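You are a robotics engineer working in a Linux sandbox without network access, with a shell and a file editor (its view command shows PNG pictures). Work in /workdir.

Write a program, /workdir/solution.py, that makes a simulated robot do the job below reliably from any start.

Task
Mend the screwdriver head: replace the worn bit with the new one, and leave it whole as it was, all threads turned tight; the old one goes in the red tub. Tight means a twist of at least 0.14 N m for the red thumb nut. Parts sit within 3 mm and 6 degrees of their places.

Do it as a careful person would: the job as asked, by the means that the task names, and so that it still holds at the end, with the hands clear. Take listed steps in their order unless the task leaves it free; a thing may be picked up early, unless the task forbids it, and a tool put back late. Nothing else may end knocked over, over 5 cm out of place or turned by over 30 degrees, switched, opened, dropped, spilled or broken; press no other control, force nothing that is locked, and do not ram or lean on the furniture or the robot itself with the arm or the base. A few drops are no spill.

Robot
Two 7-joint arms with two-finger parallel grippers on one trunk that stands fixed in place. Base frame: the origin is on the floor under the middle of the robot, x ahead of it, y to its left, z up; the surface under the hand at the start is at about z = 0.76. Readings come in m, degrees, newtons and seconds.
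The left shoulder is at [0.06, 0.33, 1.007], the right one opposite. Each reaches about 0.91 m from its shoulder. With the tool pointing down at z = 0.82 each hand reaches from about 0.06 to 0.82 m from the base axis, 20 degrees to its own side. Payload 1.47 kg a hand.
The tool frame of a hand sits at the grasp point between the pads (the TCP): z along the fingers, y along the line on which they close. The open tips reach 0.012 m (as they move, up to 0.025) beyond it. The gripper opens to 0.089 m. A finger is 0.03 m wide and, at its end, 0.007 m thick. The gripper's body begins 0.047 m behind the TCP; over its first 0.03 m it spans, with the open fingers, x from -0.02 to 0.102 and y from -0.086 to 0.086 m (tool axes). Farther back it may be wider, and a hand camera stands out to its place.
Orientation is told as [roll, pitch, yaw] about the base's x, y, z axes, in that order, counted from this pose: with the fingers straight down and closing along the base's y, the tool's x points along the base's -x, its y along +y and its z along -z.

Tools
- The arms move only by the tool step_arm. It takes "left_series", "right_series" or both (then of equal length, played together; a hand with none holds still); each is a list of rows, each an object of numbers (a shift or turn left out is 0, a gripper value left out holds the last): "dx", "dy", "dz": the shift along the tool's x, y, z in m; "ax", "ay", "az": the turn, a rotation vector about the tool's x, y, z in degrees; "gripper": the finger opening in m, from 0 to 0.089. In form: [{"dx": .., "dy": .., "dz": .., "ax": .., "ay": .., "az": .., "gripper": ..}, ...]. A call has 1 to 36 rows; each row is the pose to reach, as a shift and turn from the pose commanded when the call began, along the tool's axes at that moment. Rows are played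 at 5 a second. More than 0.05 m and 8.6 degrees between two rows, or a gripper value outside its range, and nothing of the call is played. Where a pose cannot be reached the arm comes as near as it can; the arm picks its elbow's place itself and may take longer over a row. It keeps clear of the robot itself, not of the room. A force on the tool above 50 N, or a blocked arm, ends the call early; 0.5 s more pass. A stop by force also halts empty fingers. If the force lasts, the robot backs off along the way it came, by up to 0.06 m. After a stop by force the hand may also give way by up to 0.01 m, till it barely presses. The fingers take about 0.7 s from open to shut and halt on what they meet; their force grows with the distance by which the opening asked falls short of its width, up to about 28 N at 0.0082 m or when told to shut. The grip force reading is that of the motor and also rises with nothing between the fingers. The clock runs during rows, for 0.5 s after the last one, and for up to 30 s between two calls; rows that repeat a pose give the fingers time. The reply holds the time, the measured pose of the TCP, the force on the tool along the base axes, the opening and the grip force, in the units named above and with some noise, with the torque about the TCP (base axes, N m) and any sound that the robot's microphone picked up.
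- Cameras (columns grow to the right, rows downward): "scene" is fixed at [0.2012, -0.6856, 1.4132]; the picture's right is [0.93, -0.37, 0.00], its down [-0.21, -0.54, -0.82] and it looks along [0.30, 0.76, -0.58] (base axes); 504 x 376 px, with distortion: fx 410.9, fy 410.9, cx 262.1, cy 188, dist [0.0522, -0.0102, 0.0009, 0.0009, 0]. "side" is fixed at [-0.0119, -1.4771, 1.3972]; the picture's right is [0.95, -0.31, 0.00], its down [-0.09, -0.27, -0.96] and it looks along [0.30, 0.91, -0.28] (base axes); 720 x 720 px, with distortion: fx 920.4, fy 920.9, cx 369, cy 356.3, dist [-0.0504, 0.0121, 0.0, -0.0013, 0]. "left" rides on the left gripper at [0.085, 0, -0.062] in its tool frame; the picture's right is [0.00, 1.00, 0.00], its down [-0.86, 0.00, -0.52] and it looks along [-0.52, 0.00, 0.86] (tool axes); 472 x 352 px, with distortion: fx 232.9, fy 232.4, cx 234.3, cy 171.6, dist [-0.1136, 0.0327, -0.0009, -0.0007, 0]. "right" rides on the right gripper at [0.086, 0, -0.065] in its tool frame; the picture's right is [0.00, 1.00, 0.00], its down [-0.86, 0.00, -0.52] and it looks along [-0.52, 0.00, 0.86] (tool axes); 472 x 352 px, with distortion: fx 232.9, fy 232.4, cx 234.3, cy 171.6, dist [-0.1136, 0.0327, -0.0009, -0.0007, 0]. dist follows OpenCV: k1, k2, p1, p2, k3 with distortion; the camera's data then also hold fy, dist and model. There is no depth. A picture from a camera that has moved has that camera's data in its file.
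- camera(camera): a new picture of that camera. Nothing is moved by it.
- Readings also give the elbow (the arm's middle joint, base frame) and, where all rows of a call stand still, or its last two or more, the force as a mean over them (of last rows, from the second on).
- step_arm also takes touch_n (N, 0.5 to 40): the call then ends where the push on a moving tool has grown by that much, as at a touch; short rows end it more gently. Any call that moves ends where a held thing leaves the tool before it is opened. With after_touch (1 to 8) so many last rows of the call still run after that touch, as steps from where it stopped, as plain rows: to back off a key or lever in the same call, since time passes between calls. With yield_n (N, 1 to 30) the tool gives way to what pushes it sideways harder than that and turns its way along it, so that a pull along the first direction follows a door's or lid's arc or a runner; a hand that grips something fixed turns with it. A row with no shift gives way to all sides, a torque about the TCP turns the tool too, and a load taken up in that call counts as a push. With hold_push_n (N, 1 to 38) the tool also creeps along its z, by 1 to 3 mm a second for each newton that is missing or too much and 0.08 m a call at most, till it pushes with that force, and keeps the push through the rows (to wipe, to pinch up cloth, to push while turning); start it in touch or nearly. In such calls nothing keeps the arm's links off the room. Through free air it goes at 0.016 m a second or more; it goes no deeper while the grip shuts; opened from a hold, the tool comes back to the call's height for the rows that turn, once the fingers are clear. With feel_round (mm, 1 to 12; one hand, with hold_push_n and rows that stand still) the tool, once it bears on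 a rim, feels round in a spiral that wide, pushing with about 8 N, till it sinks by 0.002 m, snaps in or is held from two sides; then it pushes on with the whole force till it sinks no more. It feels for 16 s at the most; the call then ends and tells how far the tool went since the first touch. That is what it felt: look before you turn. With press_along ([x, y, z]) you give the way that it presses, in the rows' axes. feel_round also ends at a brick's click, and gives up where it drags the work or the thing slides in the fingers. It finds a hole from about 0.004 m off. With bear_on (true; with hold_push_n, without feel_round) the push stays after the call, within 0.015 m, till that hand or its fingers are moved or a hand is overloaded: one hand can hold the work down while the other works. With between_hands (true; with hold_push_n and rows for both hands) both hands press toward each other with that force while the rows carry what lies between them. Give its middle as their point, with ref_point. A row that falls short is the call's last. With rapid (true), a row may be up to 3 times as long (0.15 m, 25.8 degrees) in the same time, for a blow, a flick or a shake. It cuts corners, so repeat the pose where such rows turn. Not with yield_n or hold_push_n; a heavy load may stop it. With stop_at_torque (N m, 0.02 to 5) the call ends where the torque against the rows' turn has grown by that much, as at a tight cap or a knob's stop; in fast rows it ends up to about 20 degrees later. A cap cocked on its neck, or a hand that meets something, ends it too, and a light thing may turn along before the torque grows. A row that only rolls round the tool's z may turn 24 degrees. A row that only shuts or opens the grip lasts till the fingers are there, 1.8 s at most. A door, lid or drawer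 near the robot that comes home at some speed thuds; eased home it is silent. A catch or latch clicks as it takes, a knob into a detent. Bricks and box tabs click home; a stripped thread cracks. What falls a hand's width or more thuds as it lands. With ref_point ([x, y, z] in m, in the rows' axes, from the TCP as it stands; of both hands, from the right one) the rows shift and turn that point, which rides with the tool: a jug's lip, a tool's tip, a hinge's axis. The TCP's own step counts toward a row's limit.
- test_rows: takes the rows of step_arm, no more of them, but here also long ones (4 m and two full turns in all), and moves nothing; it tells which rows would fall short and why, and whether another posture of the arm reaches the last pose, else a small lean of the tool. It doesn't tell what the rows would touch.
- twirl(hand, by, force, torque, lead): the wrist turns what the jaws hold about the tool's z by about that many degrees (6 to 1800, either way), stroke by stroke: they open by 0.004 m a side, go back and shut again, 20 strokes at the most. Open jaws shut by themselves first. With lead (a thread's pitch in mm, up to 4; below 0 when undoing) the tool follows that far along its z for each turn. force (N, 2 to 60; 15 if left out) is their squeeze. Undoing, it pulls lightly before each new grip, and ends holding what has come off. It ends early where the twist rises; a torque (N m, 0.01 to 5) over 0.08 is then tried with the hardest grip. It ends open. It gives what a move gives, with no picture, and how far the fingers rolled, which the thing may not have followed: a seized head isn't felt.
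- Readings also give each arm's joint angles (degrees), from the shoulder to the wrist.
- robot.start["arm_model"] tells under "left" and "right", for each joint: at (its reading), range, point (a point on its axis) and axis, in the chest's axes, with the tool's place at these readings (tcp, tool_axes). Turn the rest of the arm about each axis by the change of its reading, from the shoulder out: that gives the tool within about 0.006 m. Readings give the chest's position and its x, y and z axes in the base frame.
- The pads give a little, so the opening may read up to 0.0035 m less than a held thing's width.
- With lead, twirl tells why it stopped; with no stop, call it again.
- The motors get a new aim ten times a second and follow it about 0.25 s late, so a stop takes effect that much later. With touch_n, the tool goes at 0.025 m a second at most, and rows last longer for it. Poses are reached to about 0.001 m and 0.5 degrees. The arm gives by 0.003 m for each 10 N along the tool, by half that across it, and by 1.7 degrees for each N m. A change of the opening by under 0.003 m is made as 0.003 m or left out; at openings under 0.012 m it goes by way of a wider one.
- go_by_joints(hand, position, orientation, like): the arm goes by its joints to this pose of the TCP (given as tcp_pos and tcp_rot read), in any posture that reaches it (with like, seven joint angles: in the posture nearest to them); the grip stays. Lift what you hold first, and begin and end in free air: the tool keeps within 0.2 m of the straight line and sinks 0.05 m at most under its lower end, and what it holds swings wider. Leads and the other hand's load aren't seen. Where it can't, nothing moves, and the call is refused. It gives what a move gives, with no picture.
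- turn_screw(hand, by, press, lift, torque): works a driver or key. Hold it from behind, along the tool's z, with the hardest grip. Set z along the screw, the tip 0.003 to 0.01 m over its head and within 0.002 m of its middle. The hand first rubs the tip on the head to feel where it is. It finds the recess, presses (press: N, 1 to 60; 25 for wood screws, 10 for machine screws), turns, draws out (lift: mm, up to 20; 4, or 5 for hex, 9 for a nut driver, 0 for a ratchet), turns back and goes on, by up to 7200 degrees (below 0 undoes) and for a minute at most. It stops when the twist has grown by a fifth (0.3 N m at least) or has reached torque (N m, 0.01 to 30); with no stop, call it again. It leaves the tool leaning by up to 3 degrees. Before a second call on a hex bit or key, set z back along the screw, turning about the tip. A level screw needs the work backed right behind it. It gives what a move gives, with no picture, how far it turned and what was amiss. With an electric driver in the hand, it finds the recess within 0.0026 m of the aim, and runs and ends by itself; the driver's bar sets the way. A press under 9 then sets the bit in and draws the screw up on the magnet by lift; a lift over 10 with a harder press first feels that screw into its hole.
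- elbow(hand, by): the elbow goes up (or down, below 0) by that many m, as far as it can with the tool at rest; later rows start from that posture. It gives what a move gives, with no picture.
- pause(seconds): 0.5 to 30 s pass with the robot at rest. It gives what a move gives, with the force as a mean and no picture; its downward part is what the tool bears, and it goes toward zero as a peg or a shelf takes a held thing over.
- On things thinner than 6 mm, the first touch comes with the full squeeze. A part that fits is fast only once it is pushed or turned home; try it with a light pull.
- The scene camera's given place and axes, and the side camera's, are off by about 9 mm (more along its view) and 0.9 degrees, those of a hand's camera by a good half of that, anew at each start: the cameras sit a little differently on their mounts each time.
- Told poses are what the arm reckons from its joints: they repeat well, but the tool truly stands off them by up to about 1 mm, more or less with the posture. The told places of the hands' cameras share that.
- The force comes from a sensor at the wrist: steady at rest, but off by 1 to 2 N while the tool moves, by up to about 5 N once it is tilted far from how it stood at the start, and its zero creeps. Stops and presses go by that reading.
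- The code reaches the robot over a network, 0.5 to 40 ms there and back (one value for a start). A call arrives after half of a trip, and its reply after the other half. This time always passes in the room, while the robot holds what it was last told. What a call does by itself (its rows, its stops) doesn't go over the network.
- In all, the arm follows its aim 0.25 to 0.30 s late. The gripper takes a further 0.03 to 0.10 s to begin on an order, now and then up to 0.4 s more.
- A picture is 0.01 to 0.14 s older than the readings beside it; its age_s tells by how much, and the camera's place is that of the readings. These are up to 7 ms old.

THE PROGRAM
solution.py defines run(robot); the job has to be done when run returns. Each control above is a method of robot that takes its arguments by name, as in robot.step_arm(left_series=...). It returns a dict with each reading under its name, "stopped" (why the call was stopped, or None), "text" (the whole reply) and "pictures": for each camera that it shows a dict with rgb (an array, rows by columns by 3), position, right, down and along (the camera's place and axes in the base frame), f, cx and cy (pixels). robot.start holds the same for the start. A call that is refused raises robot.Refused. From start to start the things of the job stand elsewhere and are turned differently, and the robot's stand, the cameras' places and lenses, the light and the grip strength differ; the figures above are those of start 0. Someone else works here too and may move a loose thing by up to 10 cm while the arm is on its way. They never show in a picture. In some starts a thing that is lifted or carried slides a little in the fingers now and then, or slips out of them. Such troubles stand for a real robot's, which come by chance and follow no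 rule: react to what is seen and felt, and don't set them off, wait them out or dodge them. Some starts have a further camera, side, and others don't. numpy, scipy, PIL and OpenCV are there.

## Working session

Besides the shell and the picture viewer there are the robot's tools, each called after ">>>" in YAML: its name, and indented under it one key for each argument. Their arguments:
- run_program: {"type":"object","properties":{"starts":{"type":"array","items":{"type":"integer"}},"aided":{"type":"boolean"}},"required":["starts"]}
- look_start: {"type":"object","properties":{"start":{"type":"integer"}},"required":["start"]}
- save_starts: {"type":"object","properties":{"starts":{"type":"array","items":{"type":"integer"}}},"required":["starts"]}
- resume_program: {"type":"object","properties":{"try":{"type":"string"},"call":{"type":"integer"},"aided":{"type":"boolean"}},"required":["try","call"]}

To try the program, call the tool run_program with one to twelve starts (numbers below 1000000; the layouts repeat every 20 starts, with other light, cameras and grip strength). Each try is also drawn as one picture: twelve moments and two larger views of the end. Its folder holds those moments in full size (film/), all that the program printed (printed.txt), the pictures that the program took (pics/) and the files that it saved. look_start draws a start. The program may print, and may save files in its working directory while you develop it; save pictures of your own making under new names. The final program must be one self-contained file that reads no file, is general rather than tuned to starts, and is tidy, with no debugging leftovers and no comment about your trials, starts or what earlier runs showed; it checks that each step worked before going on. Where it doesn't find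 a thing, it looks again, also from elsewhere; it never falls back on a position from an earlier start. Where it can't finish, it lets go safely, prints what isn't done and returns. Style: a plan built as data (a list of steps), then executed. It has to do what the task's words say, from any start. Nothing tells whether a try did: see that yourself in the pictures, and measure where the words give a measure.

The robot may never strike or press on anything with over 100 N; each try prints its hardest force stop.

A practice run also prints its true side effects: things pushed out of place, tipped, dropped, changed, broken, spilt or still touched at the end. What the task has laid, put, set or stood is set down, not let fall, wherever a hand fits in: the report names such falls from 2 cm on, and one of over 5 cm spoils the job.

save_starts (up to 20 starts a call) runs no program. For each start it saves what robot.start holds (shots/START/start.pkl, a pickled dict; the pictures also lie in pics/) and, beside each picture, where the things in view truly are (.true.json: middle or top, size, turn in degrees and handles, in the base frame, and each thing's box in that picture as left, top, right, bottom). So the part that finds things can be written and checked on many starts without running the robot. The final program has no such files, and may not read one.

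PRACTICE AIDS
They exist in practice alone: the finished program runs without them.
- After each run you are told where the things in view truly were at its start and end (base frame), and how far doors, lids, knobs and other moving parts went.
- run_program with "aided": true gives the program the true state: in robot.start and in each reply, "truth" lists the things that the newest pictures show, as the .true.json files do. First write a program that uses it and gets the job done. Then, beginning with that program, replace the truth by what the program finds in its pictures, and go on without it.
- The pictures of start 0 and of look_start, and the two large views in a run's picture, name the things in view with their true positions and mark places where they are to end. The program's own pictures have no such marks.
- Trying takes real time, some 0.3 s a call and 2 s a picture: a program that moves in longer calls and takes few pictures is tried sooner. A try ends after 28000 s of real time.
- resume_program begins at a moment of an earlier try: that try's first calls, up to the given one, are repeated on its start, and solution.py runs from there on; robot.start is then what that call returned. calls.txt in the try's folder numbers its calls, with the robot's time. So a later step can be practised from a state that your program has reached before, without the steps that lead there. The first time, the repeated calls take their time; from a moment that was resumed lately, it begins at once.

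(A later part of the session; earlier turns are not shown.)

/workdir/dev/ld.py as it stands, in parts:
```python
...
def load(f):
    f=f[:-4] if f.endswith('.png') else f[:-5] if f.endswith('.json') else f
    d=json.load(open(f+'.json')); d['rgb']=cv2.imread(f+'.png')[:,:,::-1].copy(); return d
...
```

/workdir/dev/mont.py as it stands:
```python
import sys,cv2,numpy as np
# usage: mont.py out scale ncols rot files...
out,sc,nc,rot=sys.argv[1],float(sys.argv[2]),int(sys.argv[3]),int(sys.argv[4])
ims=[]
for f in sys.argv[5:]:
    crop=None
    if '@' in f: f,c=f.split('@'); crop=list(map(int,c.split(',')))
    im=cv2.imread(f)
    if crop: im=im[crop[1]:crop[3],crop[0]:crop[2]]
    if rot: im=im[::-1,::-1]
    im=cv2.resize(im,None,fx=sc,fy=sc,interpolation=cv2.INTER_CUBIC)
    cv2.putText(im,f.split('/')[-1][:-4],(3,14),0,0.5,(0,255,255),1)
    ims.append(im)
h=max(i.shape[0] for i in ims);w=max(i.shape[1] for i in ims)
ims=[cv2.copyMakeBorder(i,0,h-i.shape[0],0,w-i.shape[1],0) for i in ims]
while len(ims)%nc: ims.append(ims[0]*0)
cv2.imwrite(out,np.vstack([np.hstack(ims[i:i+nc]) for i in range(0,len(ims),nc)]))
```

>>> run_program:
  starts: [0,3,4,5]
  aided: true

```text
start 0: the program ran to its end; ended at 1323 s after 810 calls; force stops 0; side effects: none; picture: runs/014_start0/film.png
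truly, at the start (base frame, m): service stand middle [0.567, -0.022, 0.83], turned -67.0 degrees; new bit middle [0.466, -0.333, 0.8], turned -76.0 degrees; brass barrel middle [0.567, -0.022, 0.848], turned -67.0 degrees; nose yoke middle [0.559, -0.026, 0.897], turned -67.0 degrees; red thumb nut middle [0.551, 0.014, 0.891], turned -67.0 degrees; red thumb nut middle [0.583, -0.059, 0.891], turned -67.0 degrees; head scrap top [0.416, 0.181, 0.764], turned -111.0 degrees; red tub middle [0.416, 0.181, 0.777], turned -111.0 degrees; green bit stand middle [0.466, -0.333, 0.769], turned -76.0 degrees; module holder middle [0.574, 0.348, 0.775], turned -84.0 degrees
truly, at the end (base frame, m): service stand middle [0.566, -0.023, 0.83], turned -67.0 degrees; new bit middle [0.566, -0.023, 0.859], turned -84.0 degrees; brass barrel middle [0.566, -0.022, 0.848], turned -139.0 degrees; nose yoke middle [0.559, -0.026, 0.897], turned -67.0 degrees; red thumb nut middle [0.55, 0.014, 0.891], turned -146.0 degrees; red thumb nut middle [0.581, -0.06, 0.891], turned -135.0 degrees; worn bit middle [0.416, 0.177, 0.767], turned -22.0 degrees; head scrap top [0.416, 0.181, 0.764], turned -111.0 degrees; screwdriver head leaflet middle [0.804, -0.055, 0.893], turned -84.0 degrees; round sticker middle [0.672, -0.155, 0.76], turned -17.0 degrees; tape strip middle [0.63, -0.222, 0.76], turned -87.0 degrees; red tub middle [0.416, 0.181, 0.777], turned -111.0 degrees; green bit stand middle [0.466, -0.332, 0.769], turned -76.0 degrees
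truly, parts that move: vibration dial turns from -110 (shut) to 110 (open) degrees: -0 at the start, -0 to -0 on the way, -0 at the end; screwdriver trigger turns from 0 (shut) to 3 (open) degrees: -0 at the start, -0 to -0 on the way, -0 at the end; screwdriver direction switch slides from -4 (shut) to 4 (open) mm: -4 at the start, -4 to -4 on the way, -4 at the end; separator door turns from 0 (shut) to 110 (open) degrees: 0 at the start, 0 to 0 on the way, 0 at the end; tester power switch turns from -24 (shut) to 24 (open) degrees: -24 at the start, -24 to -24 on the way, -24 at the end; manual feed button slides from 0 (shut) to 2 (open) mm: -0 at the start, -0 to -0 on the way, -0 at the end; test button slides from 0 (shut) to 2 (open) mm: -0 at the start, -0 to -0 on the way, -0 at the end
t529 fit collar : the collar did not click
t593 fit collar : the collar did not click
t657 fit collar : the collar did not click
t722 fit collar : the collar did not click
t785 fit collar : the collar did not click
The head is whole again with the new bit, and the worn bit lies in the tub.

start 3: the program ran to its end; ended at 944 s after 561 calls; force stops 0; side effects: none; picture: runs/014_start3/film.png
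truly, at the start (base frame, m): service stand middle [0.437, -0.195, 0.83], turned -82.0 degrees; new bit middle [0.428, -0.485, 0.8], turned -122.0 degrees; brass barrel middle [0.437, -0.195, 0.848], turned -82.0 degrees; nose yoke middle [0.428, -0.196, 0.897], turned -82.0 degrees; red thumb nut middle [0.431, -0.155, 0.891], turned -82.0 degrees; red thumb nut middle [0.442, -0.234, 0.891], turned -82.0 degrees; head scrap top [0.465, 0.052, 0.764], turned -77.0 degrees; red tub middle [0.465, 0.052, 0.777], turned -77.0 degrees; module holder middle [0.591, 0.197, 0.775], turned -89.0 degrees
truly, at the end (base frame, m): service stand middle [0.437, -0.195, 0.83], turned -82.0 degrees; new bit middle [0.437, -0.195, 0.859], turned -146.0 degrees; brass barrel middle [0.437, -0.194, 0.848], turned -148.0 degrees; nose yoke middle [0.429, -0.196, 0.897], turned -82.0 degrees; red thumb nut middle [0.431, -0.155, 0.891], turned -55.0 degrees; red thumb nut middle [0.442, -0.234, 0.891], turned -169.0 degrees; worn bit middle [0.466, 0.048, 0.767], turned 16.0 degrees; head scrap top [0.465, 0.052, 0.764], turned -77.0 degrees; tape strip middle [0.597, -0.376, 0.76], turned -92.0 degrees; round sticker middle [0.646, -0.313, 0.76], turned -22.0 degrees; green bit stand middle [0.428, -0.485, 0.769], turned -122.0 degrees; screwdriver head leaflet middle [0.788, -0.221, 0.893], turned -93.0 degrees; red tub middle [0.465, 0.052, 0.777], turned -77.0 degrees
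truly, parts that move: test button slides from 0 (shut) to 2 (open) mm: -0 at the start, -0 to -0 on the way, -0 at the end; tester power switch turns from -24 (shut) to 24 (open) degrees: -24 at the start, -24 to -24 on the way, -24 at the end; separator door turns from 0 (shut) to 110 (open) degrees: 0 at the start, 0 to 0 on the way, 0 at the end; screwdriver trigger turns from 0 (shut) to 3 (open) degrees: -0 at the start, -0 to -0 on the way, -0 at the end; screwdriver direction switch slides from -4 (shut) to 4 (open) mm: -4 at the start, -4 to -4 on the way, -4 at the end
The head is whole again with the new bit, and the worn bit lies in the tub.

start 4: the program ran to its end; ended at 950 s after 553 calls; force stops 0; side effects: none; picture: runs/014_start4/film.png
truly, at the start (base frame, m): service stand middle [0.539, -0.172, 0.83], turned -138.0 degrees; new bit middle [0.579, -0.359, 0.8], turned -115.0 degrees; brass barrel middle [0.539, -0.172, 0.848], turned -138.0 degrees; nose yoke middle [0.534, -0.166, 0.897], turned -138.0 degrees; red thumb nut middle [0.569, -0.145, 0.891], turned -138.0 degrees; red thumb nut middle [0.51, -0.199, 0.891], turned -138.0 degrees; head scrap top [0.483, 0.231, 0.764], turned -53.0 degrees; red tub middle [0.483, 0.231, 0.777], turned -53.0 degrees; green bit stand middle [0.579, -0.359, 0.769], turned -115.0 degrees
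truly, at the end (base frame, m): service stand middle [0.539, -0.172, 0.83], turned -138.0 degrees; new bit middle [0.539, -0.172, 0.859], turned 143.0 degrees; brass barrel middle [0.54, -0.172, 0.848], turned 137.0 degrees; nose yoke middle [0.533, -0.165, 0.897], turned -137.0 degrees; red thumb nut middle [0.569, -0.145, 0.891], turned 125.0 degrees; red thumb nut middle [0.51, -0.199, 0.891], turned 94.0 degrees; head scrap top [0.483, 0.231, 0.764], turned -53.0 degrees; green bit stand middle [0.579, -0.359, 0.769], turned -115.0 degrees; tape strip middle [0.689, -0.232, 0.76], turned -90.0 degrees; screwdriver head leaflet middle [0.814, -0.076, 0.893], turned -88.0 degrees
truly, parts that move: screwdriver trigger turns from 0 (shut) to 3 (open) degrees: -0 at the start, -0 to -0 on the way, -0 at the end; separator door turns from 0 (shut) to 110 (open) degrees: 0 at the start, 0 to 0 on the way, 0 at the end; screwdriver direction switch slides from -4 (shut) to 4 (open) mm: -4 at the start, -4 to -4 on the way, -4 at the end; tester power switch turns from -24 (shut) to 24 (open) degrees: -24 at the start, -24 to -24 on the way, -24 at the end; test button slides from 0 (shut) to 2 (open) mm: -0 at the start, -0 to -0 on the way, -0 at the end; manual feed button slides from 0 (shut) to 2 (open) mm: -0 at the start, -0 to -0 on the way, -0 at the end
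The head is whole again with the new bit, and the worn bit lies in the tub.

start 5: the program ran to its end; ended at 698 s after 430 calls; force stops 0; side effects: none; picture: runs/014_start5/film.png
truly, at the start (base frame, m): service stand middle [0.595, -0.089, 0.83], turned -59.0 degrees; new bit middle [0.597, -0.378, 0.8], turned -120.0 degrees; brass barrel middle [0.595, -0.089, 0.848], turned -59.0 degrees; nose yoke middle [0.588, -0.093, 0.897], turned -59.0 degrees; red thumb nut middle [0.574, -0.055, 0.891], turned -59.0 degrees; red thumb nut middle [0.616, -0.123, 0.891], turned -59.0 degrees; head scrap top [0.472, 0.174, 0.764], turned -96.0 degrees; red tub middle [0.472, 0.174, 0.777], turned -96.0 degrees
truly, at the end (base frame, m): service stand middle [0.595, -0.089, 0.83], turned -59.0 degrees; new bit middle [0.596, -0.089, 0.859], turned 46.0 degrees; return spring middle [0.633, -0.238, 0.769], turned -66.0 degrees; brass barrel middle [0.372, 0.002, 0.785], turned -43.0 degrees; nose yoke middle [0.434, -0.326, 0.784], turned -28.0 degrees; black collar middle [0.109, -0.136, 0.055], turned -33.0 degrees; red thumb nut middle [0.431, -0.2, 0.766], turned -63.0 degrees; red thumb nut middle [0.506, -0.223, 0.766], turned -64.0 degrees; worn bit middle [0.472, 0.171, 0.767], turned -79.0 degrees; head scrap top [0.472, 0.174, 0.764], turned -96.0 degrees; green bit stand middle [0.597, -0.378, 0.769], turned -120.0 degrees; tape strip middle [0.691, -0.247, 0.76], turned -84.0 degrees
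truly, parts that move: screwdriver trigger turns from 0 (shut) to 3 (open) degrees: -0 at the start, -0 to -0 on the way, -0 at the end; screwdriver direction switch slides from -4 (shut) to 4 (open) mm: -4 at the start, -4 to -4 on the way, -4 at the end; separator door turns from 0 (shut) to 110 (open) degrees: 0 at the start, 0 to 0 on the way, 0 at the end; tester power switch turns from -24 (shut) to 24 (open) degrees: -24 at the start, -24 to -24 on the way, -24 at the end; test button slides from 0 (shut) to 2 (open) mm: -0 at the start, -0 to -0 on the way, -0 at the end
t369 take_off collar : the fingers did not close on the collar
t402 take_off collar : the fingers did not close on the collar
t430 take_off collar : lying
t541 fit collar : the fingers did not close on the collar
t565 fit collar : the fingers did not close on the collar
t599 fit collar : the fingers did not close on the collar
t624 fit collar : the fingers did not close on the collar
t657 fit collar : the fingers did not close on the collar
t691 fit collar : the fingers did not close on the collar
Stopped because the fingers did not close on the collar. Not done: fit collar, fit spring, fit barrel, fit yoke, screw_on second nut, screw_on first nut, withdraw
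```

```bash
cd /workdir; grep -v " pic " runs/014_start0/log.txt | cut -c1-200 | awk '/== fit collar/,/== fit spring/' | head -40; echo ...; grep -v " pic " runs/014_start0/log.txt | cut -c1-200 | awk '/== fit collar/,/== fit spring/' | tail -16
```

```text
== fit collar t474 [ 30.6  25.8   0.8  90.9  -0.3  63.1 -81.6]
  seen collar at [ 0.3391 -0.0792] -> (array([ 0.3392, -0.079 ,  0.771 ]), array([0., 0., 1.]), 0.0, 0.92) true [0.339, -0.079, 0.771] -63.0 0
  grip collar t491 [0.3396, -0.0794, 0.7879] [0.0, 0.0, 15.1] e [0.4, -0.4, 0.4] F [0.1, -0.6, 0.0] Tz 0.0 w 0.0184
  hold [ 0.333  0.    16.9  ] 0.0
  shift 0.0002
  sunk collar -1.0 t508 [0.5658, -0.0234, 0.8579] [0.3, 0.0, -66.7] e [-0.1, -0.1, 0.0] F [-0.2, -0.3, -0.1] Tz 0.01 w 0.0184 stopped in row 2: TOUCH
  felt top 1.2 t518 [0.5663, -0.0228, 0.8772] [-0.1, 0.1, -67.2] e [0.5, 0.2, 0.0] F [-0.3, -0.5, 0.6] Tz 0.0 w 0.0076 stopped in row 2: TOUCH
  press t519 [0.5661, -0.0232, 0.8771] [0.0, 0.1, -67.2] e [0.3, -0.2, 1.4] F [-0.9, -0.8, 3.1] Tz 0.01 w 0.0076
  press t520 [0.5664, -0.023, 0.8771] [0.0, 0.1, -67.2] e [0.7, 0.0, 2.9] F [-1.2, -1.1, 4.7] Tz 0.0 w 0.0076
  press t521 [0.5663, -0.023, 0.8771] [0.2, 0.1, -67.2] e [0.7, 0.1, 4.4] F [-0.3, -0.6, 5.4] Tz 0.01 w 0.0076
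  press t522 [0.5667, -0.0226, 0.877] [0.2, 0.1, -67.2] e [1.1, 0.5, 5.8] F [-1.6, -1.4, 8.1] Tz 0.01 w 0.008
  press t522 [0.5667, -0.0224, 0.877] [0.2, 0.1, -67.2] e [1.2, 0.8, 7.3] F [-2.0, -1.6, 9.7] Tz 0.0 w 0.008
  press t523 [0.5668, -0.0222, 0.877] [0.3, 0.1, -67.2] e [1.5, 1.1, 8.8] F [-3.0, -2.5, 12.6] Tz 0.01 w 0.008
  press t524 [0.5667, -0.0223, 0.8769] [0.3, 0.2, -67.2] e [1.7, 1.2, 10.2] F [-3.2, -1.8, 13.9] Tz 0.0 w 0.008
  press t524 [0.5668, -0.0223, 0.8769] [0.4, 0.2, -67.2] e [2.1, 1.3, 11.7] F [-4.5, -2.4, 16.5] Tz 0.01 w 0.008
  press t525 [0.5666, -0.0222, 0.8769] [0.5, 0.1, -67.2] e [2.3, 1.6, 13.2] F [-3.7, -3.0, 18.1] Tz 0.01 w 0.008
  press t526 [0.5665, -0.0223, 0.8768] [0.6, 0.2, -67.2] e [2.5, 1.8, 14.6] F [-3.6, -2.2, 20.1] Tz 0.01 w 0.008
  press t527 [0.5665, -0.0223, 0.8768] [0.7, 0.2, -67.2] e [2.8, 1.9, 16.1] F [-4.1, -2.6, 21.4] Tz 0.01 w 0.008
  press t528 [0.5666, -0.0223, 0.8768] [0.7, 0.2, -67.2] e [3.3, 2.1, 17.6] F [-5.2, -3.4, 24.5] Tz 0.02 w 0.008
  TROUBLE the collar did not click t529 [0.5663, -0.0227, 0.8802] [-0.1, 0.1, -67.2] e [0.0, 0.1, 0.0] F [0.0, -0.6, -0.2] Tz -0.01 w 0.0076
  shift 0.0004
  felt top 1.3 t543 [0.566, -0.023, 0.8773] [-0.1, 0.1, -66.7] e [0.2, -0.0, -0.0] F [0.0, -0.9, 0.8] Tz 0.0 w 0.0076 stopped in row 2: TOUCH
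  shift 0.0002
  grip collar t554 [0.5659, -0.0236, 0.8574] [0.0, 0.1, -66.7] e [0.1, -0.6, -0.4] F [0.1, -0.3, 0.2] Tz 0.01 w 0.0184
  hold [ 0.5878  0.     16.1011] 0.0
  drawn t558 [0.566, -0.0243, 0.8752] [0.0, 0.1, -66.7] e [0.1, -0.7, -0.6] F [-0.2, -0.6, -0.6] Tz 0.0 w 0.0184
  shift 0.0002
  sunk collar -0.6 t572 [0.566, -0.0236, 0.8575] [-0.1, 0.1, -66.7] e [0.0, -0.1, 0.0] F [-0.3, -0.4, 0.1] Tz 0.02 w 0.0184 stopped in row 2: TOUCH
  felt top 1.2 t582 [0.5662, -0.0229, 0.8772] [-0.1, 0.1, -67.2] e [0.4, 0.1, 0.0] F [-0.2, -0.9, 0.3] Tz 0.01 w 0.0076 stopped in row 2: TOUCH
  press t583 [0.5661, -0.0232, 0.8771] [0.0, 0.1, -67.2] e [0.3, -0.2, 1.4] F [-0.6, -1.4, 2.9] Tz 0.01 w 0.0076
  press t584 [0.5661, -0.0231, 0.8771] [0.1, 0.1, -67.2] e [0.4, -0.1, 2.9] F [-0.2, -1.7, 3.9] Tz 0.01 w 0.0076
  press t585 [0.5663, -0.0231, 0.8771] [0.1, 0.2, -67.1] e [0.6, 0.0, 4.4] F [-1.0, -0.7, 5.5] Tz 0.01 w 0.0076
  press t586 [0.5666, -0.0228, 0.877] [0.3, 0.1, -67.2] e [1.0, 0.3, 5.8] F [-0.8, -1.3, 7.9] Tz 0.01 w 0.0076
  press t586 [0.5667, -0.0227, 0.877] [0.3, 0.1, -67.2] e [1.1, 0.4, 7.3] F [-1.7, -1.9, 9.5] Tz 0.01 w 0.0076
  press t587 [0.5668, -0.0224, 0.8769] [0.3, 0.1, -67.2] e [1.4, 0.8, 8.7] F [-2.6, -2.5, 12.4] Tz 0.01 w 0.0076
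  press t588 [0.5668, -0.0224, 0.8769] [0.4, 0.2, -67.1] e [1.6, 1.0, 10.2] F [-2.8, -2.2, 13.7] Tz 0.02 w 0.0076
  press t589 [0.5669, -0.0224, 0.8769] [0.4, 0.2, -67.1] e [2.0, 1.1, 11.7] F [-3.8, -2.7, 16.5] Tz 0.01 w 0.0076
  press t589 [0.5667, -0.0223, 0.8768] [0.5, 0.1, -67.2] e [2.1, 1.4, 13.1] F [-3.4, -3.4, 17.5] Tz 0.02 w 0.0076
  press t590 [0.5666, -0.0224, 0.8768] [0.7, 0.2, -67.2] e [2.4, 1.6, 14.6] F [-3.4, -2.7, 20.0] Tz 0.02 w 0.0076
  press t591 [0.5667, -0.0224, 0.8768] [0.7, 0.2, -67.2] e [2.8, 1.7, 16.1] F [-3.9, -2.9, 21.6] Tz 0.01 w 0.0076
...
  felt top 1.1 t837 [0.5664, -0.0225, 0.8771] [0.0, 0.2, -66.8] e [0.6, 0.5, -0.1] F [0.0, -0.7, 0.6] Tz 0.01 w 0.0072 stopped in row 2: TOUCH
  press t838 [0.5664, -0.0224, 0.877] [0.0, 0.2, -66.8] e [0.6, 0.6, 1.3] F [-0.5, -0.7, 2.3] Tz 0.01 w 0.0072
  press t838 [0.5664, -0.0225, 0.877] [0.1, 0.2, -66.8] e [0.7, 0.5, 2.8] F [-1.1, -1.5, 5.4] Tz 0.02 w 0.0072
  press t839 [0.5663, -0.0225, 0.8769] [0.3, 0.2, -66.8] e [0.7, 0.6, 4.2] F [-0.1, -1.0, 6.1] Tz 0.01 w 0.0072
  press t840 [0.5666, -0.0223, 0.8769] [0.3, 0.2, -66.8] e [1.0, 0.8, 5.7] F [-0.9, -1.4, 8.9] Tz 0.01 w 0.0076
  press t841 [0.5667, -0.0224, 0.8769] [0.3, 0.2, -66.8] e [1.2, 0.8, 7.2] F [-1.2, -2.2, 10.6] Tz 0.01 w 0.0076
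  press t842 [0.5668, -0.0222, 0.8767] [0.3, 0.2, -66.8] e [1.4, 1.1, 8.5] F [-2.6, -2.7, 13.3] Tz 0.0 w 0.0076
  press t842 [0.5669, -0.0222, 0.8767] [0.3, 0.1, -66.8] e [1.8, 1.3, 10.0] F [-3.4, -3.5, 15.0] Tz 0.01 w 0.0076
  press t843 [0.5667, -0.0223, 0.8767] [0.5, 0.2, -66.9] e [1.9, 1.5, 11.5] F [-2.7, -3.3, 17.4] Tz 0.01 w 0.0076
  press t844 [0.5667, -0.0222, 0.8766] [0.6, 0.2, -66.8] e [2.2, 1.9, 12.9] F [-3.4, -3.5, 18.9] Tz 0.02 w 0.0076
  press t845 [0.5668, -0.0222, 0.8766] [0.6, 0.1, -66.8] e [2.6, 2.1, 14.4] F [-4.2, -4.1, 21.6] Tz 0.01 w 0.0076
  press t845 [0.5667, -0.0223, 0.8766] [0.7, 0.2, -66.8] e [3.0, 2.4, 15.9] F [-4.1, -4.0, 23.0] Tz 0.02 w 0.0076
  press t846 [0.5666, -0.0222, 0.8765] [0.8, 0.2, -66.9] e [3.3, 2.8, 17.3] F [-4.0, -4.3, 25.5] Tz 0.01 w 0.0076
  press t847 [0.5663, -0.0229, 0.8758] [0.9, 0.2, -66.8] e [3.4, 2.5, 18.1] F [-3.0, -3.4, 25.7] Tz 0.01 w 0.0076 heard: snap
  felt top -0.1 t857 [0.5661, -0.0226, 0.8759] [0.0, 0.2, -66.8] e [0.4, 0.4, -0.0] F [0.2, -0.6, 0.4] Tz 0.0 w 0.0072 stopped in row 2: TOUCH
== fit spring t857 [ 14.9  29.7  19.9  93.8 -11.2  58.5 -74.9]
```

```bash
cd /workdir; cut -c1-220 runs/014_start5/log.txt | awk '/== take_off collar/,/== fit spring/' | head -90
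```

```text
== take_off collar t359 [10.1 21.  -1.1 85.8  0.4 73.2 74.7]
  pic p024_check
  shift 0.0002
  grip collar t369 [0.5957, -0.089, 0.8562] [0.2, 0.0, 121.4] e [-0.0, -0.2, -0.3] F [-2.6, -0.7, 0.8] Tz 0.01 w 0.0113
  TROUBLE the fingers did not close on the collar t369 [0.5957, -0.089, 0.8562] [0.2, 0.0, 121.4] e [-0.0, -0.2, -0.3] F [-2.6, -0.7, 0.8] Tz 0.01 w 0.0113
  pic p025_check
  shift 0.0004
  felt top -4.3 t383 [0.5963, -0.0885, 0.8717] [-0.2, 0.2, 121.4] e [0.6, 0.3, -0.3] F [-0.3, 0.5, 0.3] Tz -0.01 w 0.0089
  pic p026_wide
  pic p027_close
  pic p028_close
  seen collar at [ 0.5064 -0.2235] -> (array([ 0.5064, -0.2228,  0.771 ]), array([0., 0., 1.]), 0.0, 0.76) true None None None
  grip collar t402 [0.5063, -0.2234, 0.7877] [-0.1, 0.1, -45.0] e [-0.1, -0.6, 0.2] F [-0.3, 0.3, 0.4] Tz 0.0 w 0.0221
  TROUBLE the fingers did not close on the collar t402 [0.5063, -0.2234, 0.7877] [-0.1, 0.1, -45.0] e [-0.1, -0.6, 0.2] F [-0.3, 0.3, 0.4] Tz 0.0 w 0.0221
  pic p029_wide
  pic p030_close
  pic p031_close
  seen collar at [ 0.4359 -0.3231] -> None true None None None
  pic p032_close
  pic p033_close
  seen collar at [ 0.5063 -0.2233] -> (array([ 0.5062, -0.223 ,  0.7694]), array([1.  , 0.03, 0.  ]), 0.0, 0.78) true None None None
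  TROUBLE lying t430 [0.5067, -0.2237, 0.8499] [0.1, -0.2, -14.9] e [0.3, -0.2, -0.1] F [-0.4, 0.2, 0.4] Tz -0.02 w 0.0883
== scrap worn bit t434 [  -9.3   -2.7   22.3  115.8    1.1   66.9 -152.4]
  pic p034_check
  shift 0.0002
  grip worn bit t446 [0.5994, -0.0964, 0.8842] [-0.1, -25.1, 120.0] e [-0.1, -1.0, -0.1] F [-0.3, 1.6, 1.4] Tz 0.03 w 0.0041
  hold [ 3.0902 -0.     26.3813] -25.035
  drawn t450 [0.5996, -0.0965, 0.9017] [-0.1, -25.1, 120.0] e [0.2, -0.1, -0.6] F [-0.3, 1.9, 1.2] Tz 0.03 w 0.0041
  pic p035_wide
  in tub -6.3 t469 [0.4721, 0.1558, 0.7949] [-0.1, 37.1, -90.1] e [0.2, 0.2, 0.0] F [0.0, 1.2, 1.4] Tz 0.0 w 0.0041 stopped in row 3: TOUCH
  pic p036_wide
== fit new bit t473 [-20.9  45.9  76.6  91.8 -18.5  60.5 -59.1]
  pic p037_close
  pic p038_close
  seen new bit at [ 0.5972 -0.3781] -> (array([ 0.5972, -0.3781,  0.8   ]), array([0., 0., 1.]), 0.0, 0.0) true [0.597, -0.378, 0.8] -120.0 0
  grip new bit t499 [0.5975, -0.3786, 0.8158] [-0.1, 0.2, -135.2] e [0.3, -0.5, -0.2] F [-0.4, 0.6, 0.3] Tz 0.0 w 0.0041
  grip new bit t502 [0.5974, -0.3786, 0.8159] [0.0, -0.2, -44.7] e [0.2, -0.5, -0.1] F [-0.4, 0.7, 0.7] Tz 0.0 w 0.0041
  hold [-0.0171  0.     15.9002] 0.0
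  pic p039_check
  shift 0.0003
  sunk new bit -0.2 t519 [0.5961, -0.0891, 0.8747] [0.1, 0.0, 121.6] e [0.3, -0.3, -0.0] F [-0.5, 0.7, 0.6] Tz 0.0 w 0.0041 stopped in row 2: TOUCH
  felt top -0.7 t526 [0.5968, -0.089, 0.9173] [0.1, 0.0, 121.6] e [1.1, -0.2, -0.0] F [-0.7, 0.8, 1.3] Tz -0.01 w 0.0 stopped in row 2: TOUCH
== fit collar t526 [18.6 25.3  6.7 91.7 -3.2 63.2 84.5]
  pic p040_close
  pic p041_close
  seen collar at [ 0.5062 -0.223 ] -> (array([ 0.5066, -0.2228,  0.771 ]), array([0., 0., 1.]), 0.0, 0.78) true None None None
  grip collar t541 [0.5069, -0.2231, 0.787] [0.1, 0.1, -179.8] e [0.3, -0.3, -0.5] F [-0.2, 0.9, 0.7] Tz 0.01 w 0.0216
  TROUBLE the fingers did not close on the collar t541 [0.5069, -0.2231, 0.787] [0.1, 0.1, -179.8] e [0.3, -0.3, -0.5] F [-0.2, 0.9, 0.7] Tz 0.01 w 0.0216
  pic p042_wide
  pic p043_close
  pic p044_close
  seen collar at [ 0.4316 -0.1997] -> (array([ 0.4319, -0.199 ,  0.771 ]), array([0., 0., 1.]), 0.0, 0.76) true None None None
  grip collar t565 [0.4319, -0.1994, 0.7876] [0.0, 0.0, -44.8] e [0.0, -0.4, 0.1] F [-0.2, 1.1, 0.7] Tz -0.01 w 0.0221
  TROUBLE the fingers did not close on the collar t565 [0.4319, -0.1994, 0.7876] [0.0, 0.0, -44.8] e [0.0, -0.4, 0.1] F [-0.2, 1.1, 0.7] Tz -0.01 w 0.0221
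  pic p045_wide
  pic p046_close
  pic p047_close
  seen collar at [ 0.4364 -0.3232] -> None true None None None
  pic p048_close
  pic p049_close
  seen collar at [ 0.4318 -0.1995] -> (array([ 0.4313, -0.1992,  0.771 ]), array([0., 0., 1.]), 0.0, 0.76) true None None None
  grip collar t599 [0.4312, -0.1988, 0.7875] [0.0, 0.0, -44.9] e [-0.1, 0.4, 0.0] F [-0.3, 1.1, 0.4] Tz -0.01 w 0.0221
  TROUBLE the fingers did not close on the collar t599 [0.4312, -0.1988, 0.7875] [0.0, 0.0, -44.9] e [-0.1, 0.4, 0.0] F [-0.3, 1.1, 0.4] Tz -0.01 w 0.0221
  pic p050_wide
  pic p051_close
  pic p052_close
  seen collar at [ 0.4314 -0.1998] -> (array([ 0.4315, -0.199 ,  0.771 ]), array([0., 0., 1.]), 0.0, 0.76) true None None None
  grip collar t624 [0.4312, -0.1989, 0.7873] [0.2, 0.1, -45.0] e [-0.3, 0.1, -0.2] F [-0.3, 1.0, 0.6] Tz 0.0 w 0.0221
  TROUBLE the fingers did not close on the collar t624 [0.4312, -0.1989, 0.7873] [0.2, 0.1, -45.0] e [-0.3, 0.1, -0.2] F [-0.3, 1.0, 0.6] Tz 0.0 w 0.0221
  pic p053_wide
  pic p054_close
  pic p055_close
  seen collar at [ 0.437  -0.3239] -> None true None None None
  pic p056_close
  pic p057_close
  seen collar at [ 0.4321 -0.1998] -> (array([ 0.4313, -0.1993,  0.771 ]), array([0., 0., 1.]), 0.0, 0.76) true None None None
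  grip collar t657 [0.4314, -0.1995, 0.7877] [-0.1, 0.1, -45.0] e [0.1, -0.2, 0.2] F [-0.3, 0.5, 0.3] Tz 0.0 w 0.0221
  TROUBLE the fingers did not close on the collar t657 [0.4314, -0.1995, 0.7877] [-0.1, 0.1, -45.0] e [0.1, -0.2, 0.2] F [-0.3, 0.5, 0.3] Tz 0.0 w 0.0221
  pic p058_wide
  pic p059_close
  pic p060_close
  seen collar at [ 0.4369 -0.3233] -> None true None None None
  pic p061_close
  pic p062_close
  seen collar at [ 0.4317 -0.2   ] -> (array([ 0.4312, -0.1996,  0.771 ]), array([0., 0., 1.]), 0.0, 0.76) true None None None
  grip collar t691 [0.4312, -0.2, 0.7871] [0.0, 0.2, -45.1] e [0.0, -0.4, -0.4] F [-0.5, 0.9, 0.4] Tz 0.0 w 0.0221
  TROUBLE the fingers did not close on the collar t691 [0.4312, -0.2, 0.7871] [0.0, 0.2, -45.1] e [0.0, -0.4, -0.4] F [-0.5, 0.9, 0.4] Tz 0.0 w 0.0221
```

```bash
cd /workdir; cut -c1-220 runs/014_start5/log.txt | awk '/== take_off yoke/,/== take_off collar/'; for f in runs/014_start5/p0{18,20,22,23,24,25,26}*.json; do python3 -c "
import json,sys; d=json.load(open('$f')); print('$f'[-16:],d['read']['time_s'],[(t['name'][-6:],t['centre'],t.get('tilt')) for t in d['read']['truth'] if any(k in t['name'] for k in ('collar','spring','worn bit'))])"; done; python3 dev/mont.py m.png 1.0 3 0 runs/014_start5/p0{20,22,23,24,25,26}*.png
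```

```text
== take_off yoke t253 [ -70.4   59.3  116.9  124.5  -50.3   91.8 -107. ]
  pic p017_check
  shift 0.0003
  grip yoke t270 [0.5953, -0.0891, 0.9133] [-0.1, -0.3, -148.7] e [-0.4, -0.3, 0.3] F [-0.2, 0.3, 0.4] Tz 0.0 w 0.0161
  hold [ 0.4917 -0.     16.2985] 0.0
  drawn t274 [0.5953, -0.0895, 0.9311] [-0.1, -0.3, -148.7] e [0.0, -0.4, 0.1] F [-0.2, 0.4, -0.5] Tz -0.01 w 0.0161
  pic p018_spot
  down yoke -0.4 t285 [0.4381, -0.3193, 0.7999] [0.1, -0.2, -118.3] e [0.3, 0.2, 0.1] F [-0.3, 0.2, 0.9] Tz -0.02 w 0.0161 stopped in row 2: TOUCH
== take_off barrel t289 [-100.6   47.3  120.4  128.9  -40.    82.1  -25. ]
  pic p019_check
  shift 0.0001
  grip barrel t307 [0.5953, -0.0887, 0.8655] [0.0, 0.2, 121.7] e [-0.4, 0.1, 0.5] F [-0.2, 0.5, 0.3] Tz -0.01 w 0.0247
  hold [ 0.3071 -0.     17.5012] 0.0
  drawn t310 [0.5951, -0.0888, 0.8835] [0.0, 0.2, 121.7] e [-0.2, -0.1, 0.5] F [-0.4, 0.8, -0.7] Tz -0.01 w 0.0247
  pic p020_spot
  down barrel -0.3 t322 [0.3719, 0.0021, 0.8022] [0.0, -0.1, 136.8] e [0.1, -0.2, -0.1] F [-0.7, 0.3, 0.9] Tz -0.01 w 0.0247 stopped in row 2: TOUCH
== take_off spring t326 [ -2.6  -5.3  47.7 117.1   4.4  66.4  86.5]
  pic p021_check
  shift 0.0001
  grip spring t339 [0.5956, -0.0884, 0.8783] [0.2, -0.2, 121.9] e [-0.1, 0.4, -0.2] F [-0.3, 0.6, 0.3] Tz -0.01 w 0.0132
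  hold [ 0.4954  0.     17.8986] 0.0
  drawn t342 [0.5952, -0.0881, 0.8966] [0.2, -0.2, 121.9] e [-0.4, 0.3, 0.1] F [-0.3, 0.6, -0.2] Tz -0.01 w 0.0132 heard: pop
  pic p022_spot
  pic p023_spot
  down spring -0.1 t355 [0.6325, -0.2374, 0.7873] [0.0, 0.0, 114.2] e [-0.3, 0.1, -0.0] F [-0.6, 0.4, 0.9] Tz 0.0 w 0.0132 stopped in row 2: TOUCH
== take_off collar t359 [10.1 21.  -1.1 85.8  0.4 73.2 74.7]
5/p018_spot.json 279.3 []
5/p020_spot.json 316.4 []
5/p022_spot.json 347.1 [('spring', [0.363, -0.169, 0.972], 0), ('collar', [0.342, -0.152, 0.782], 97), ('rn bit', [0.596, -0.089, 0.859], 2)]
5/p023_spot.json 349.4 [('spring', [0.633, -0.238, 0.972], 0)]
/p024_check.json 360.8 [('spring', [0.633, -0.238, 0.769], 0), ('rn bit', [0.596, -0.089, 0.859], 2)]
/p025_check.json 374.8 [('spring', [0.633, -0.238, 0.769], 0), ('rn bit', [0.595, -0.089, 0.859], 0)]
5/p026_wide.json 387.5 [('spring', [0.633, -0.238, 0.769], 0), ('rn bit', [0.595, -0.089, 0.859], 0)]
```

View /workdir/m.png

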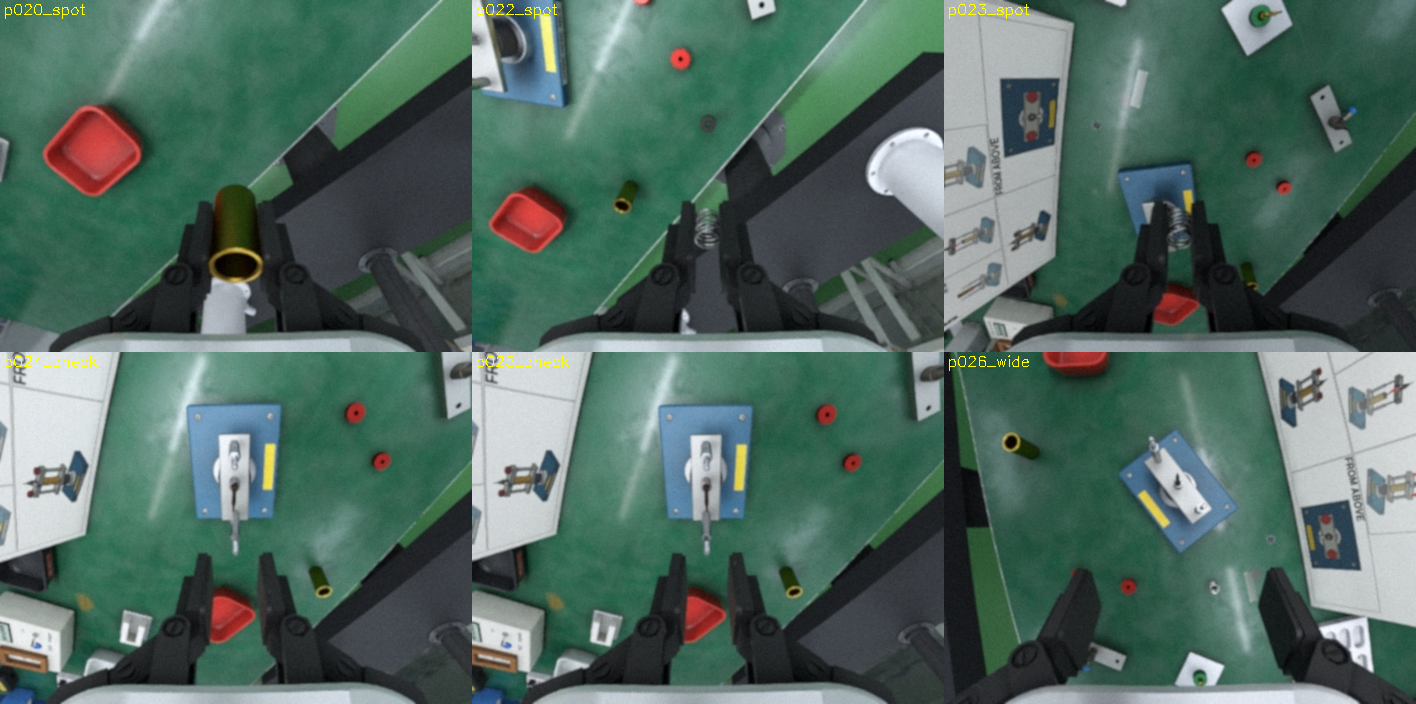

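```bash
cd /workdir; awk '$2>330 && $2<350' runs/014_start5/calls.txt | cut -c1-150; cp solution.py dev/sol_014.py; cat > solution.py <<'E'
import cv2, numpy as np
def run(robot):
    print(robot.start['text'][-300:], robot.start['right_tcp_pos'], robot.start['right_grip_width'])
    for k in range(2):
        r=robot.camera(camera='right'); cv2.imwrite('q%d.png'%k, r['pictures']['right']['rgb'][:,:,::-1])
        print([t for t in r['truth'] if any(n in t['name'] for n in ('collar','spring','worn bit'))])
        r=robot.step_arm(right_series=[{'dz':-0.006*i} for i in range(1,8)]); print(r['right_tcp_pos'], r['right_contact_force'], r['stopped'])
    r=robot.camera(camera='scene'); cv2.imwrite('qs.png', r['pictures']['scene']['rgb'][:,:,::-1])
    print([t for t in r['truth'] if any(n in t['name'] for n in ('collar','spring','worn bit'))])
E
```

```text
199 331.8 s step_arm
200 331.8 s camera
201 332.9 s step_arm
202 334.1 s step_arm
203 337.6 s step_arm
204 338.8 s step_arm
205 339.6 s step_arm
206 342.1 s step_arm
207 343.9 s step_arm
208 344.9 s step_arm
209 347.1 s step_arm
210 347.1 s camera
211 349.4 s step_arm
212 349.4 s camera
```

>>> resume_program:
  try: "014_start5"
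  call: 206
  aided: true

```text
start 5: the program ran to its end; ended at 346 s after 5 calls; force stops 0; side effects: head spring is still touched; picture: runs/015_start5/film.png
truly, at the start (base frame, m): service stand middle [0.595, -0.089, 0.83], turned -59.0 degrees; new bit middle [0.597, -0.378, 0.8], turned -120.0 degrees; brass barrel middle [0.595, -0.089, 0.848], turned -59.0 degrees; nose yoke middle [0.588, -0.093, 0.897], turned -59.0 degrees; red thumb nut middle [0.574, -0.055, 0.891], turned -59.0 degrees; red thumb nut middle [0.616, -0.123, 0.891], turned -59.0 degrees; head scrap top [0.472, 0.174, 0.764], turned -96.0 degrees; red tub middle [0.472, 0.174, 0.777], turned -96.0 degrees
truly, at the end (base frame, m): service stand middle [0.595, -0.089, 0.83], turned -59.0 degrees; new bit middle [0.597, -0.378, 0.8], turned -120.0 degrees; return spring middle [0.596, -0.089, 0.963], turned -59.0 degrees; brass barrel middle [0.372, 0.002, 0.785], turned -43.0 degrees; nose yoke middle [0.434, -0.326, 0.784], turned -28.0 degrees; black collar middle [0.597, -0.088, 0.942], turned -59.0 degrees; red thumb nut middle [0.432, -0.199, 0.766], turned -63.0 degrees; red thumb nut middle [0.506, -0.223, 0.766], turned -64.0 degrees; worn bit middle [0.595, -0.089, 0.859], turned -59.0 degrees; head scrap top [0.472, 0.174, 0.764], turned -96.0 degrees; round sticker middle [0.729, -0.177, 0.76], turned -13.0 degrees; tape strip middle [0.691, -0.247, 0.76], turned -84.0 degrees; screwdriver head leaflet middle [0.861, -0.071, 0.893], turned -85.0 degrees; red tub middle [0.472, 0.174, 0.777], turned -96.0 degrees; green bit stand middle [0.597, -0.378, 0.769], turned -120.0 degrees; torn foam tray middle [0.804, -0.389, 0.767],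 turned -87.0 degrees
truly, parts that move: screwdriver trigger turns from 0 (shut) to 3 (open) degrees: -0 at the start, -0 to -0 on the way, -0 at the end; screwdriver direction switch slides from -4 (shut) to 4 (open) mm: -4 at the start, -4 to -4 on the way, -4 at the end; separator door turns from 0 (shut) to 110 (open) degrees: 0 at the start, 0 to 0 on the way, 0 at the end
2
right_grasp_force: 27.8
right_joint angles: [18.6, 26.4, 6.8, 93.5, -3.3, 60.5, 84.4]
right_elbow: [0.226, -0.268, 1.2461]
right joints allow a turn about the tool's z of: [100.0, -290.0]
chest position: [0.0, -0.0, 1.0073]
chest axes: [[1.0, 0.0, 0.0], [0.0, 1.0, 0.0], [0.0, 0.0, 1.0]]
heard: pop [0.5951, -0.088, 0.8963] 0.0132
[{'name': 'return spring', 'centre': [0.595, -0.088, 0.879], 'size': [0.014, 0.013, 0.019], 'yaw': -59.0, 'tilt': 0, 'foot_top_z': [0.869, 0.888]}, {'name': 'black collar', 'centre': [0.596, -0.088, 0.858], 'size': [0.019, 0.018, 0.022], 'yaw': -59.0, 'tilt': 0, 'foot_top_z': [0.847, 0.869]}, {'name': 'worn bit', 'centre': [0.596, -0.089, 0.859], 'size': [0.006, 0.006, 0.068], 'yaw': -59.0, 'tilt': 2, 'foot_top_z': [0.825, 0.893]}]
[0.5957, -0.0882, 0.939] [-0.3, 0.6, -0.1] None
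[{'name': 'return spring', 'centre': [0.596, -0.089, 0.921], 'size': [0.014, 0.013, 0.019], 'yaw': -59.0, 'tilt': 0, 'foot_top_z': [0.912, 0.931]}, {'name': 'black collar', 'centre': [0.597, -0.088, 0.901], 'size': [0.019, 0.018, 0.022], 'yaw': -59.0, 'tilt': 0, 'foot_top_z': [0.89, 0.912]}, {'name': 'worn bit', 'centre': [0.595, -0.089, 0.859], 'size': [0.006, 0.006, 0.068], 'yaw': -59.0, 'tilt': 0, 'foot_top_z': [0.825, 0.893]}]
[0.5958, -0.088, 0.9802] [-0.5, 0.7, -0.1] None
[{'name': 'return spring', 'centre': [0.596, -0.089, 0.963], 'size': [0.014, 0.013, 0.019], 'yaw': -59.0, 'tilt': 0, 'foot_top_z': [0.953, 0.972]}, {'name': 'black collar', 'centre': [0.597, -0.088, 0.942], 'size': [0.019, 0.018, 0.022], 'yaw': -59.0, 'tilt': 0, 'foot_top_z': [0.931, 0.953]}, {'name': 'worn bit', 'centre': [0.595, -0.089, 0.859], 'size': [0.006, 0.006, 0.068], 'yaw': -59.0, 'tilt': 0, 'foot_top_z': [0.825, 0.893]}]
```

```bash
cd /workdir; cp dev/sol_014.py solution.py; python3 dev/mont.py m.png 4 2 0 runs/015_start5/q0.png@150,130,320,300 runs/015_start5/q1.png@150,130,320,300
```

```text
(no output)
```

View /workdir/m.png

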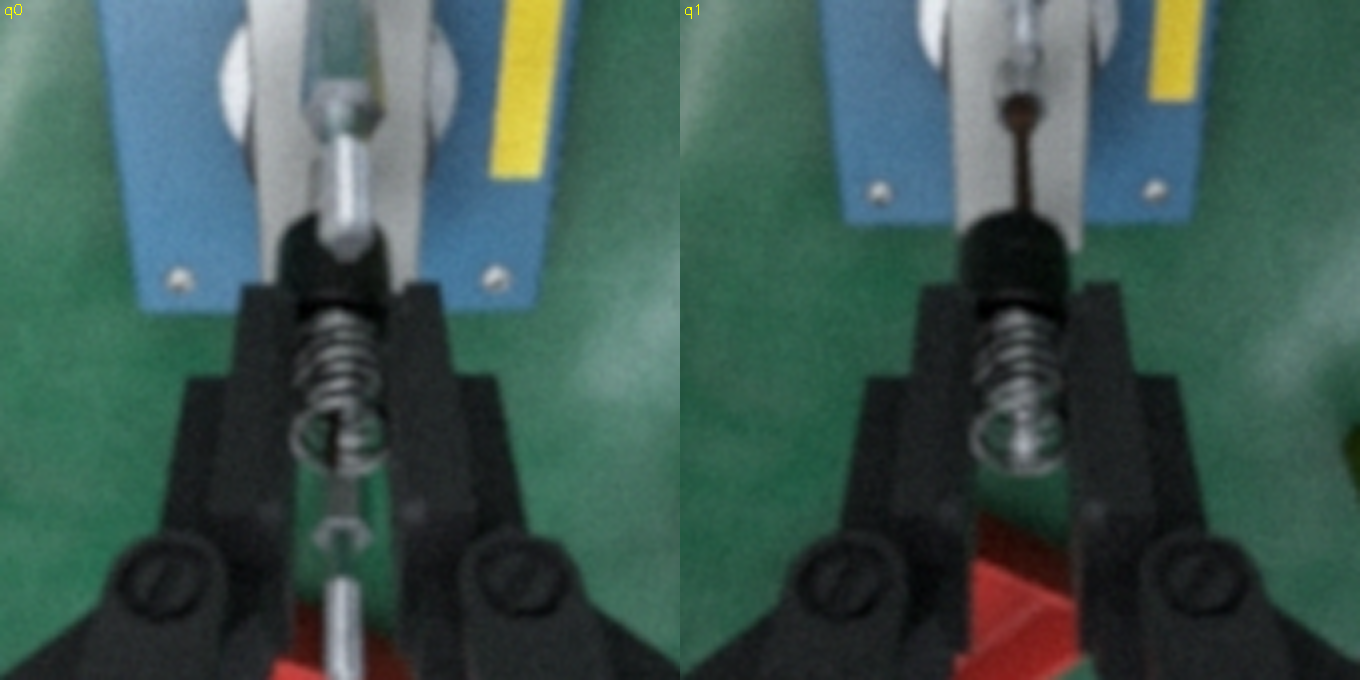

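```bash
cd /workdir; cut -c1-200 runs/012_start5/log.txt | grep -v " pic " | awk '/== lift_off spring/,/== scrap/'; grep -h -A3 "grip spring" runs/014_start[034]/log.txt | cut -c1-200 | grep -v "pic\|hold"; cat > solution.py <<'E'
import cv2, numpy as np
def run(robot):
    def rep(tag,r,look=True):
        t=robot.camera(camera='right')['truth'] if look else []
        print(tag, r['right_tcp_pos'], r['right_contact_force'], r['right_grip_width'], [l for l in r['text'].split('\n') if 'heard' in l], [(x['name'][-6:],x['centre'],x['tilt']) for x in t if any(n in x['name'] for n in ('collar','spring'))])
    rep('start',robot.start)
    for up in (0.006,0.003,0.0015,0.0):
        robot.step_arm(right_series=[{'dz':-up}])
        r=robot.step_arm(right_series=[{'gripper':0.0}]*2); rep('shut %g'%up,r)
        for k in range(3):
            r=robot.step_arm(right_series=[{'dz':-0.002}]); rep('  up',r,k==2)
        robot.step_arm(right_series=[{'dz':0.002*i} for i in (1,2,3)])
        robot.step_arm(right_series=[{'gripper':0.0235}]*2)
        robot.step_arm(right_series=[{'dz':up}])
E
```

```text
== lift_off spring
  at spring t272 [0.5955, -0.0891, 0.8791] [0.0, 0.0, 121.5] e [-0.2, -0.2, -0.4] F [-0.3, 0.6, 0.4] Tz -0.01 w 0.0252
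  grip spring t273 [0.5954, -0.089, 0.879] [0.0, 0.0, 121.5] e [-0.3, -0.1, -0.5] F [-0.2, 0.8, 0.3] Tz -0.03 w 0.0132
  eased t274 [0.5954, -0.089, 0.879] [0.0, 0.0, 121.5] e [0.0, 0.0, -0.5] F [-0.4, 0.8, 0.3] Tz -0.03 w 0.0132
  lifted t277 [0.5951, -0.0887, 0.95] [0.0, 0.0, 121.5] e [-0.3, 0.3, 0.0] F [-0.3, 0.5, 0.2] Tz -0.01 w 0.0132
best yaw 105 room 0.0465
  down spring t284 [0.6452, -0.2373, 0.788] [-0.3, 0.0, 105.1] e [0.2, 0.7, 0.0] F [-0.3, 0.4, 0.8] Tz -0.01 w 0.0132 stopped in row 9 (right hand): TOUCH
== lift_off collar
  at collar t296 [0.5963, -0.0888, 0.8586] [0.0, 0.0, 121.6] e [0.6, 0.1, 0.6] F [-0.3, 0.6, 0.6] Tz -0.01 w 0.0295
  grip collar t297 [0.5955, -0.0894, 0.8583] [0.1, 0.0, 121.3] e [-0.2, -0.5, 0.3] F [-2.6, -1.1, 1.2] Tz 0.0 w 0.018
  eased t298 [0.5955, -0.0894, 0.8583] [0.1, 0.0, 121.3] e [0.0, 0.0, 0.3] F [-2.6, -1.0, 1.3] Tz 0.0 w 0.018
  pull t298 [0.5955, -0.0894, 0.8583] [0.1, 0.0, 121.4] e [0.0, 0.0, -2.7] F [-1.1, -1.5, -5.9] Tz 0.01 w 0.018
  pull t300 [0.5962, -0.0889, 0.8668] [0.1, 0.0, 121.4] e [0.7, 0.5, 2.8] F [-4.6, -2.9, -0.3] Tz -0.02 w 0.018 heard: pop
  pull t301 [0.5958, -0.0896, 0.8666] [0.0, 0.0, 121.4] e [0.3, -0.2, -0.4] F [-0.4, 0.6, 0.1] Tz 0.0 w 0.018
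  pull t302 [0.5957, -0.0894, 0.8698] [0.0, 0.0, 121.4] e [0.2, 0.0, -0.2] F [-0.3, 0.6, -0.2] Tz 0.0 w 0.018
  pull t303 [0.5958, -0.0894, 0.8727] [0.0, 0.0, 121.4] e [0.3, 0.0, -0.3] F [-0.6, 0.5, -0.1] Tz -0.01 w 0.018
  pull t304 [0.5958, -0.0895, 0.8755] [0.0, 0.0, 121.4] e [0.3, -0.1, -0.5] F [-0.4, 0.5, 0.1] Tz -0.01 w 0.018
  lifted t307 [0.5955, -0.0892, 0.9498] [0.0, 0.0, 121.4] e [0.0, 0.2, -0.2] F [-0.5, 0.2, 0.1] Tz -0.02 w 0.018
best yaw 45 room 0.0363
  down collar t317 [0.7085, -0.2012, 0.7893] [0.1, 0.0, 44.7] e [0.5, 0.8, -0.0] F [-0.5, 0.8, 0.9] Tz -0.01 w 0.018 stopped in row 10 (right hand): TOUCH
== scrap worn bit
  grip spring t318 [0.5672, -0.022, 0.8789] [-0.2, -0.1, -67.0] e [-0.3, 0.2, 0.4] F [-0.2, -0.2, 0.1] Tz 0.01 w 0.0131
  drawn t321 [0.5672, -0.0221, 0.8964] [-0.2, -0.1, -67.0] e [0.0, -0.1, -0.1] F [-0.1, -0.3, -0.4] Tz 0.01 w 0.0131
--
  grip spring t873 [0.4019, -0.1176, 0.7872] [0.0, 0.2, -0.1] e [-0.3, 0.3, -0.3] F [-0.3, -0.9, 0.1] Tz 0.0 w 0.0131
  shift 0.0002
--
  grip spring t306 [0.4376, -0.1948, 0.8782] [-0.1, 0.1, -81.8] e [0.4, -0.0, -0.3] F [0.3, -0.1, 0.1] Tz 0.01 w 0.0132
  drawn t310 [0.4375, -0.1948, 0.8964] [-0.1, 0.1, -81.8] e [-0.1, 0.0, -0.1] F [0.3, 0.1, 0.1] Tz 0.0 w 0.0132
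--
  grip spring t512 [0.3459, -0.3251, 0.7875] [-0.1, 0.1, -29.9] e [0.1, 0.2, 0.0] F [0.1, -0.1, -0.2] Tz 0.01 w 0.0137
  shift 0.0008
--
  grip spring t310 [0.539, -0.1723, 0.879] [0.1, 0.0, -137.7] e [-0.1, -0.5, 0.5] F [0.2, -0.9, 0.6] Tz -0.01 w 0.0131
  drawn t314 [0.5389, -0.1722, 0.8967] [0.1, 0.0, -137.7] e [-0.1, 0.1, 0.2] F [-0.5, -0.8, 0.4] Tz 0.0 w 0.0131
--
  grip spring t526 [0.4735, -0.1066, 0.7878] [0.0, 0.1, -44.9] e [-0.0, 0.4, 0.3] F [-0.1, -1.0, 0.0] Tz 0.03 w 0.0131
  shift 0.0002
```

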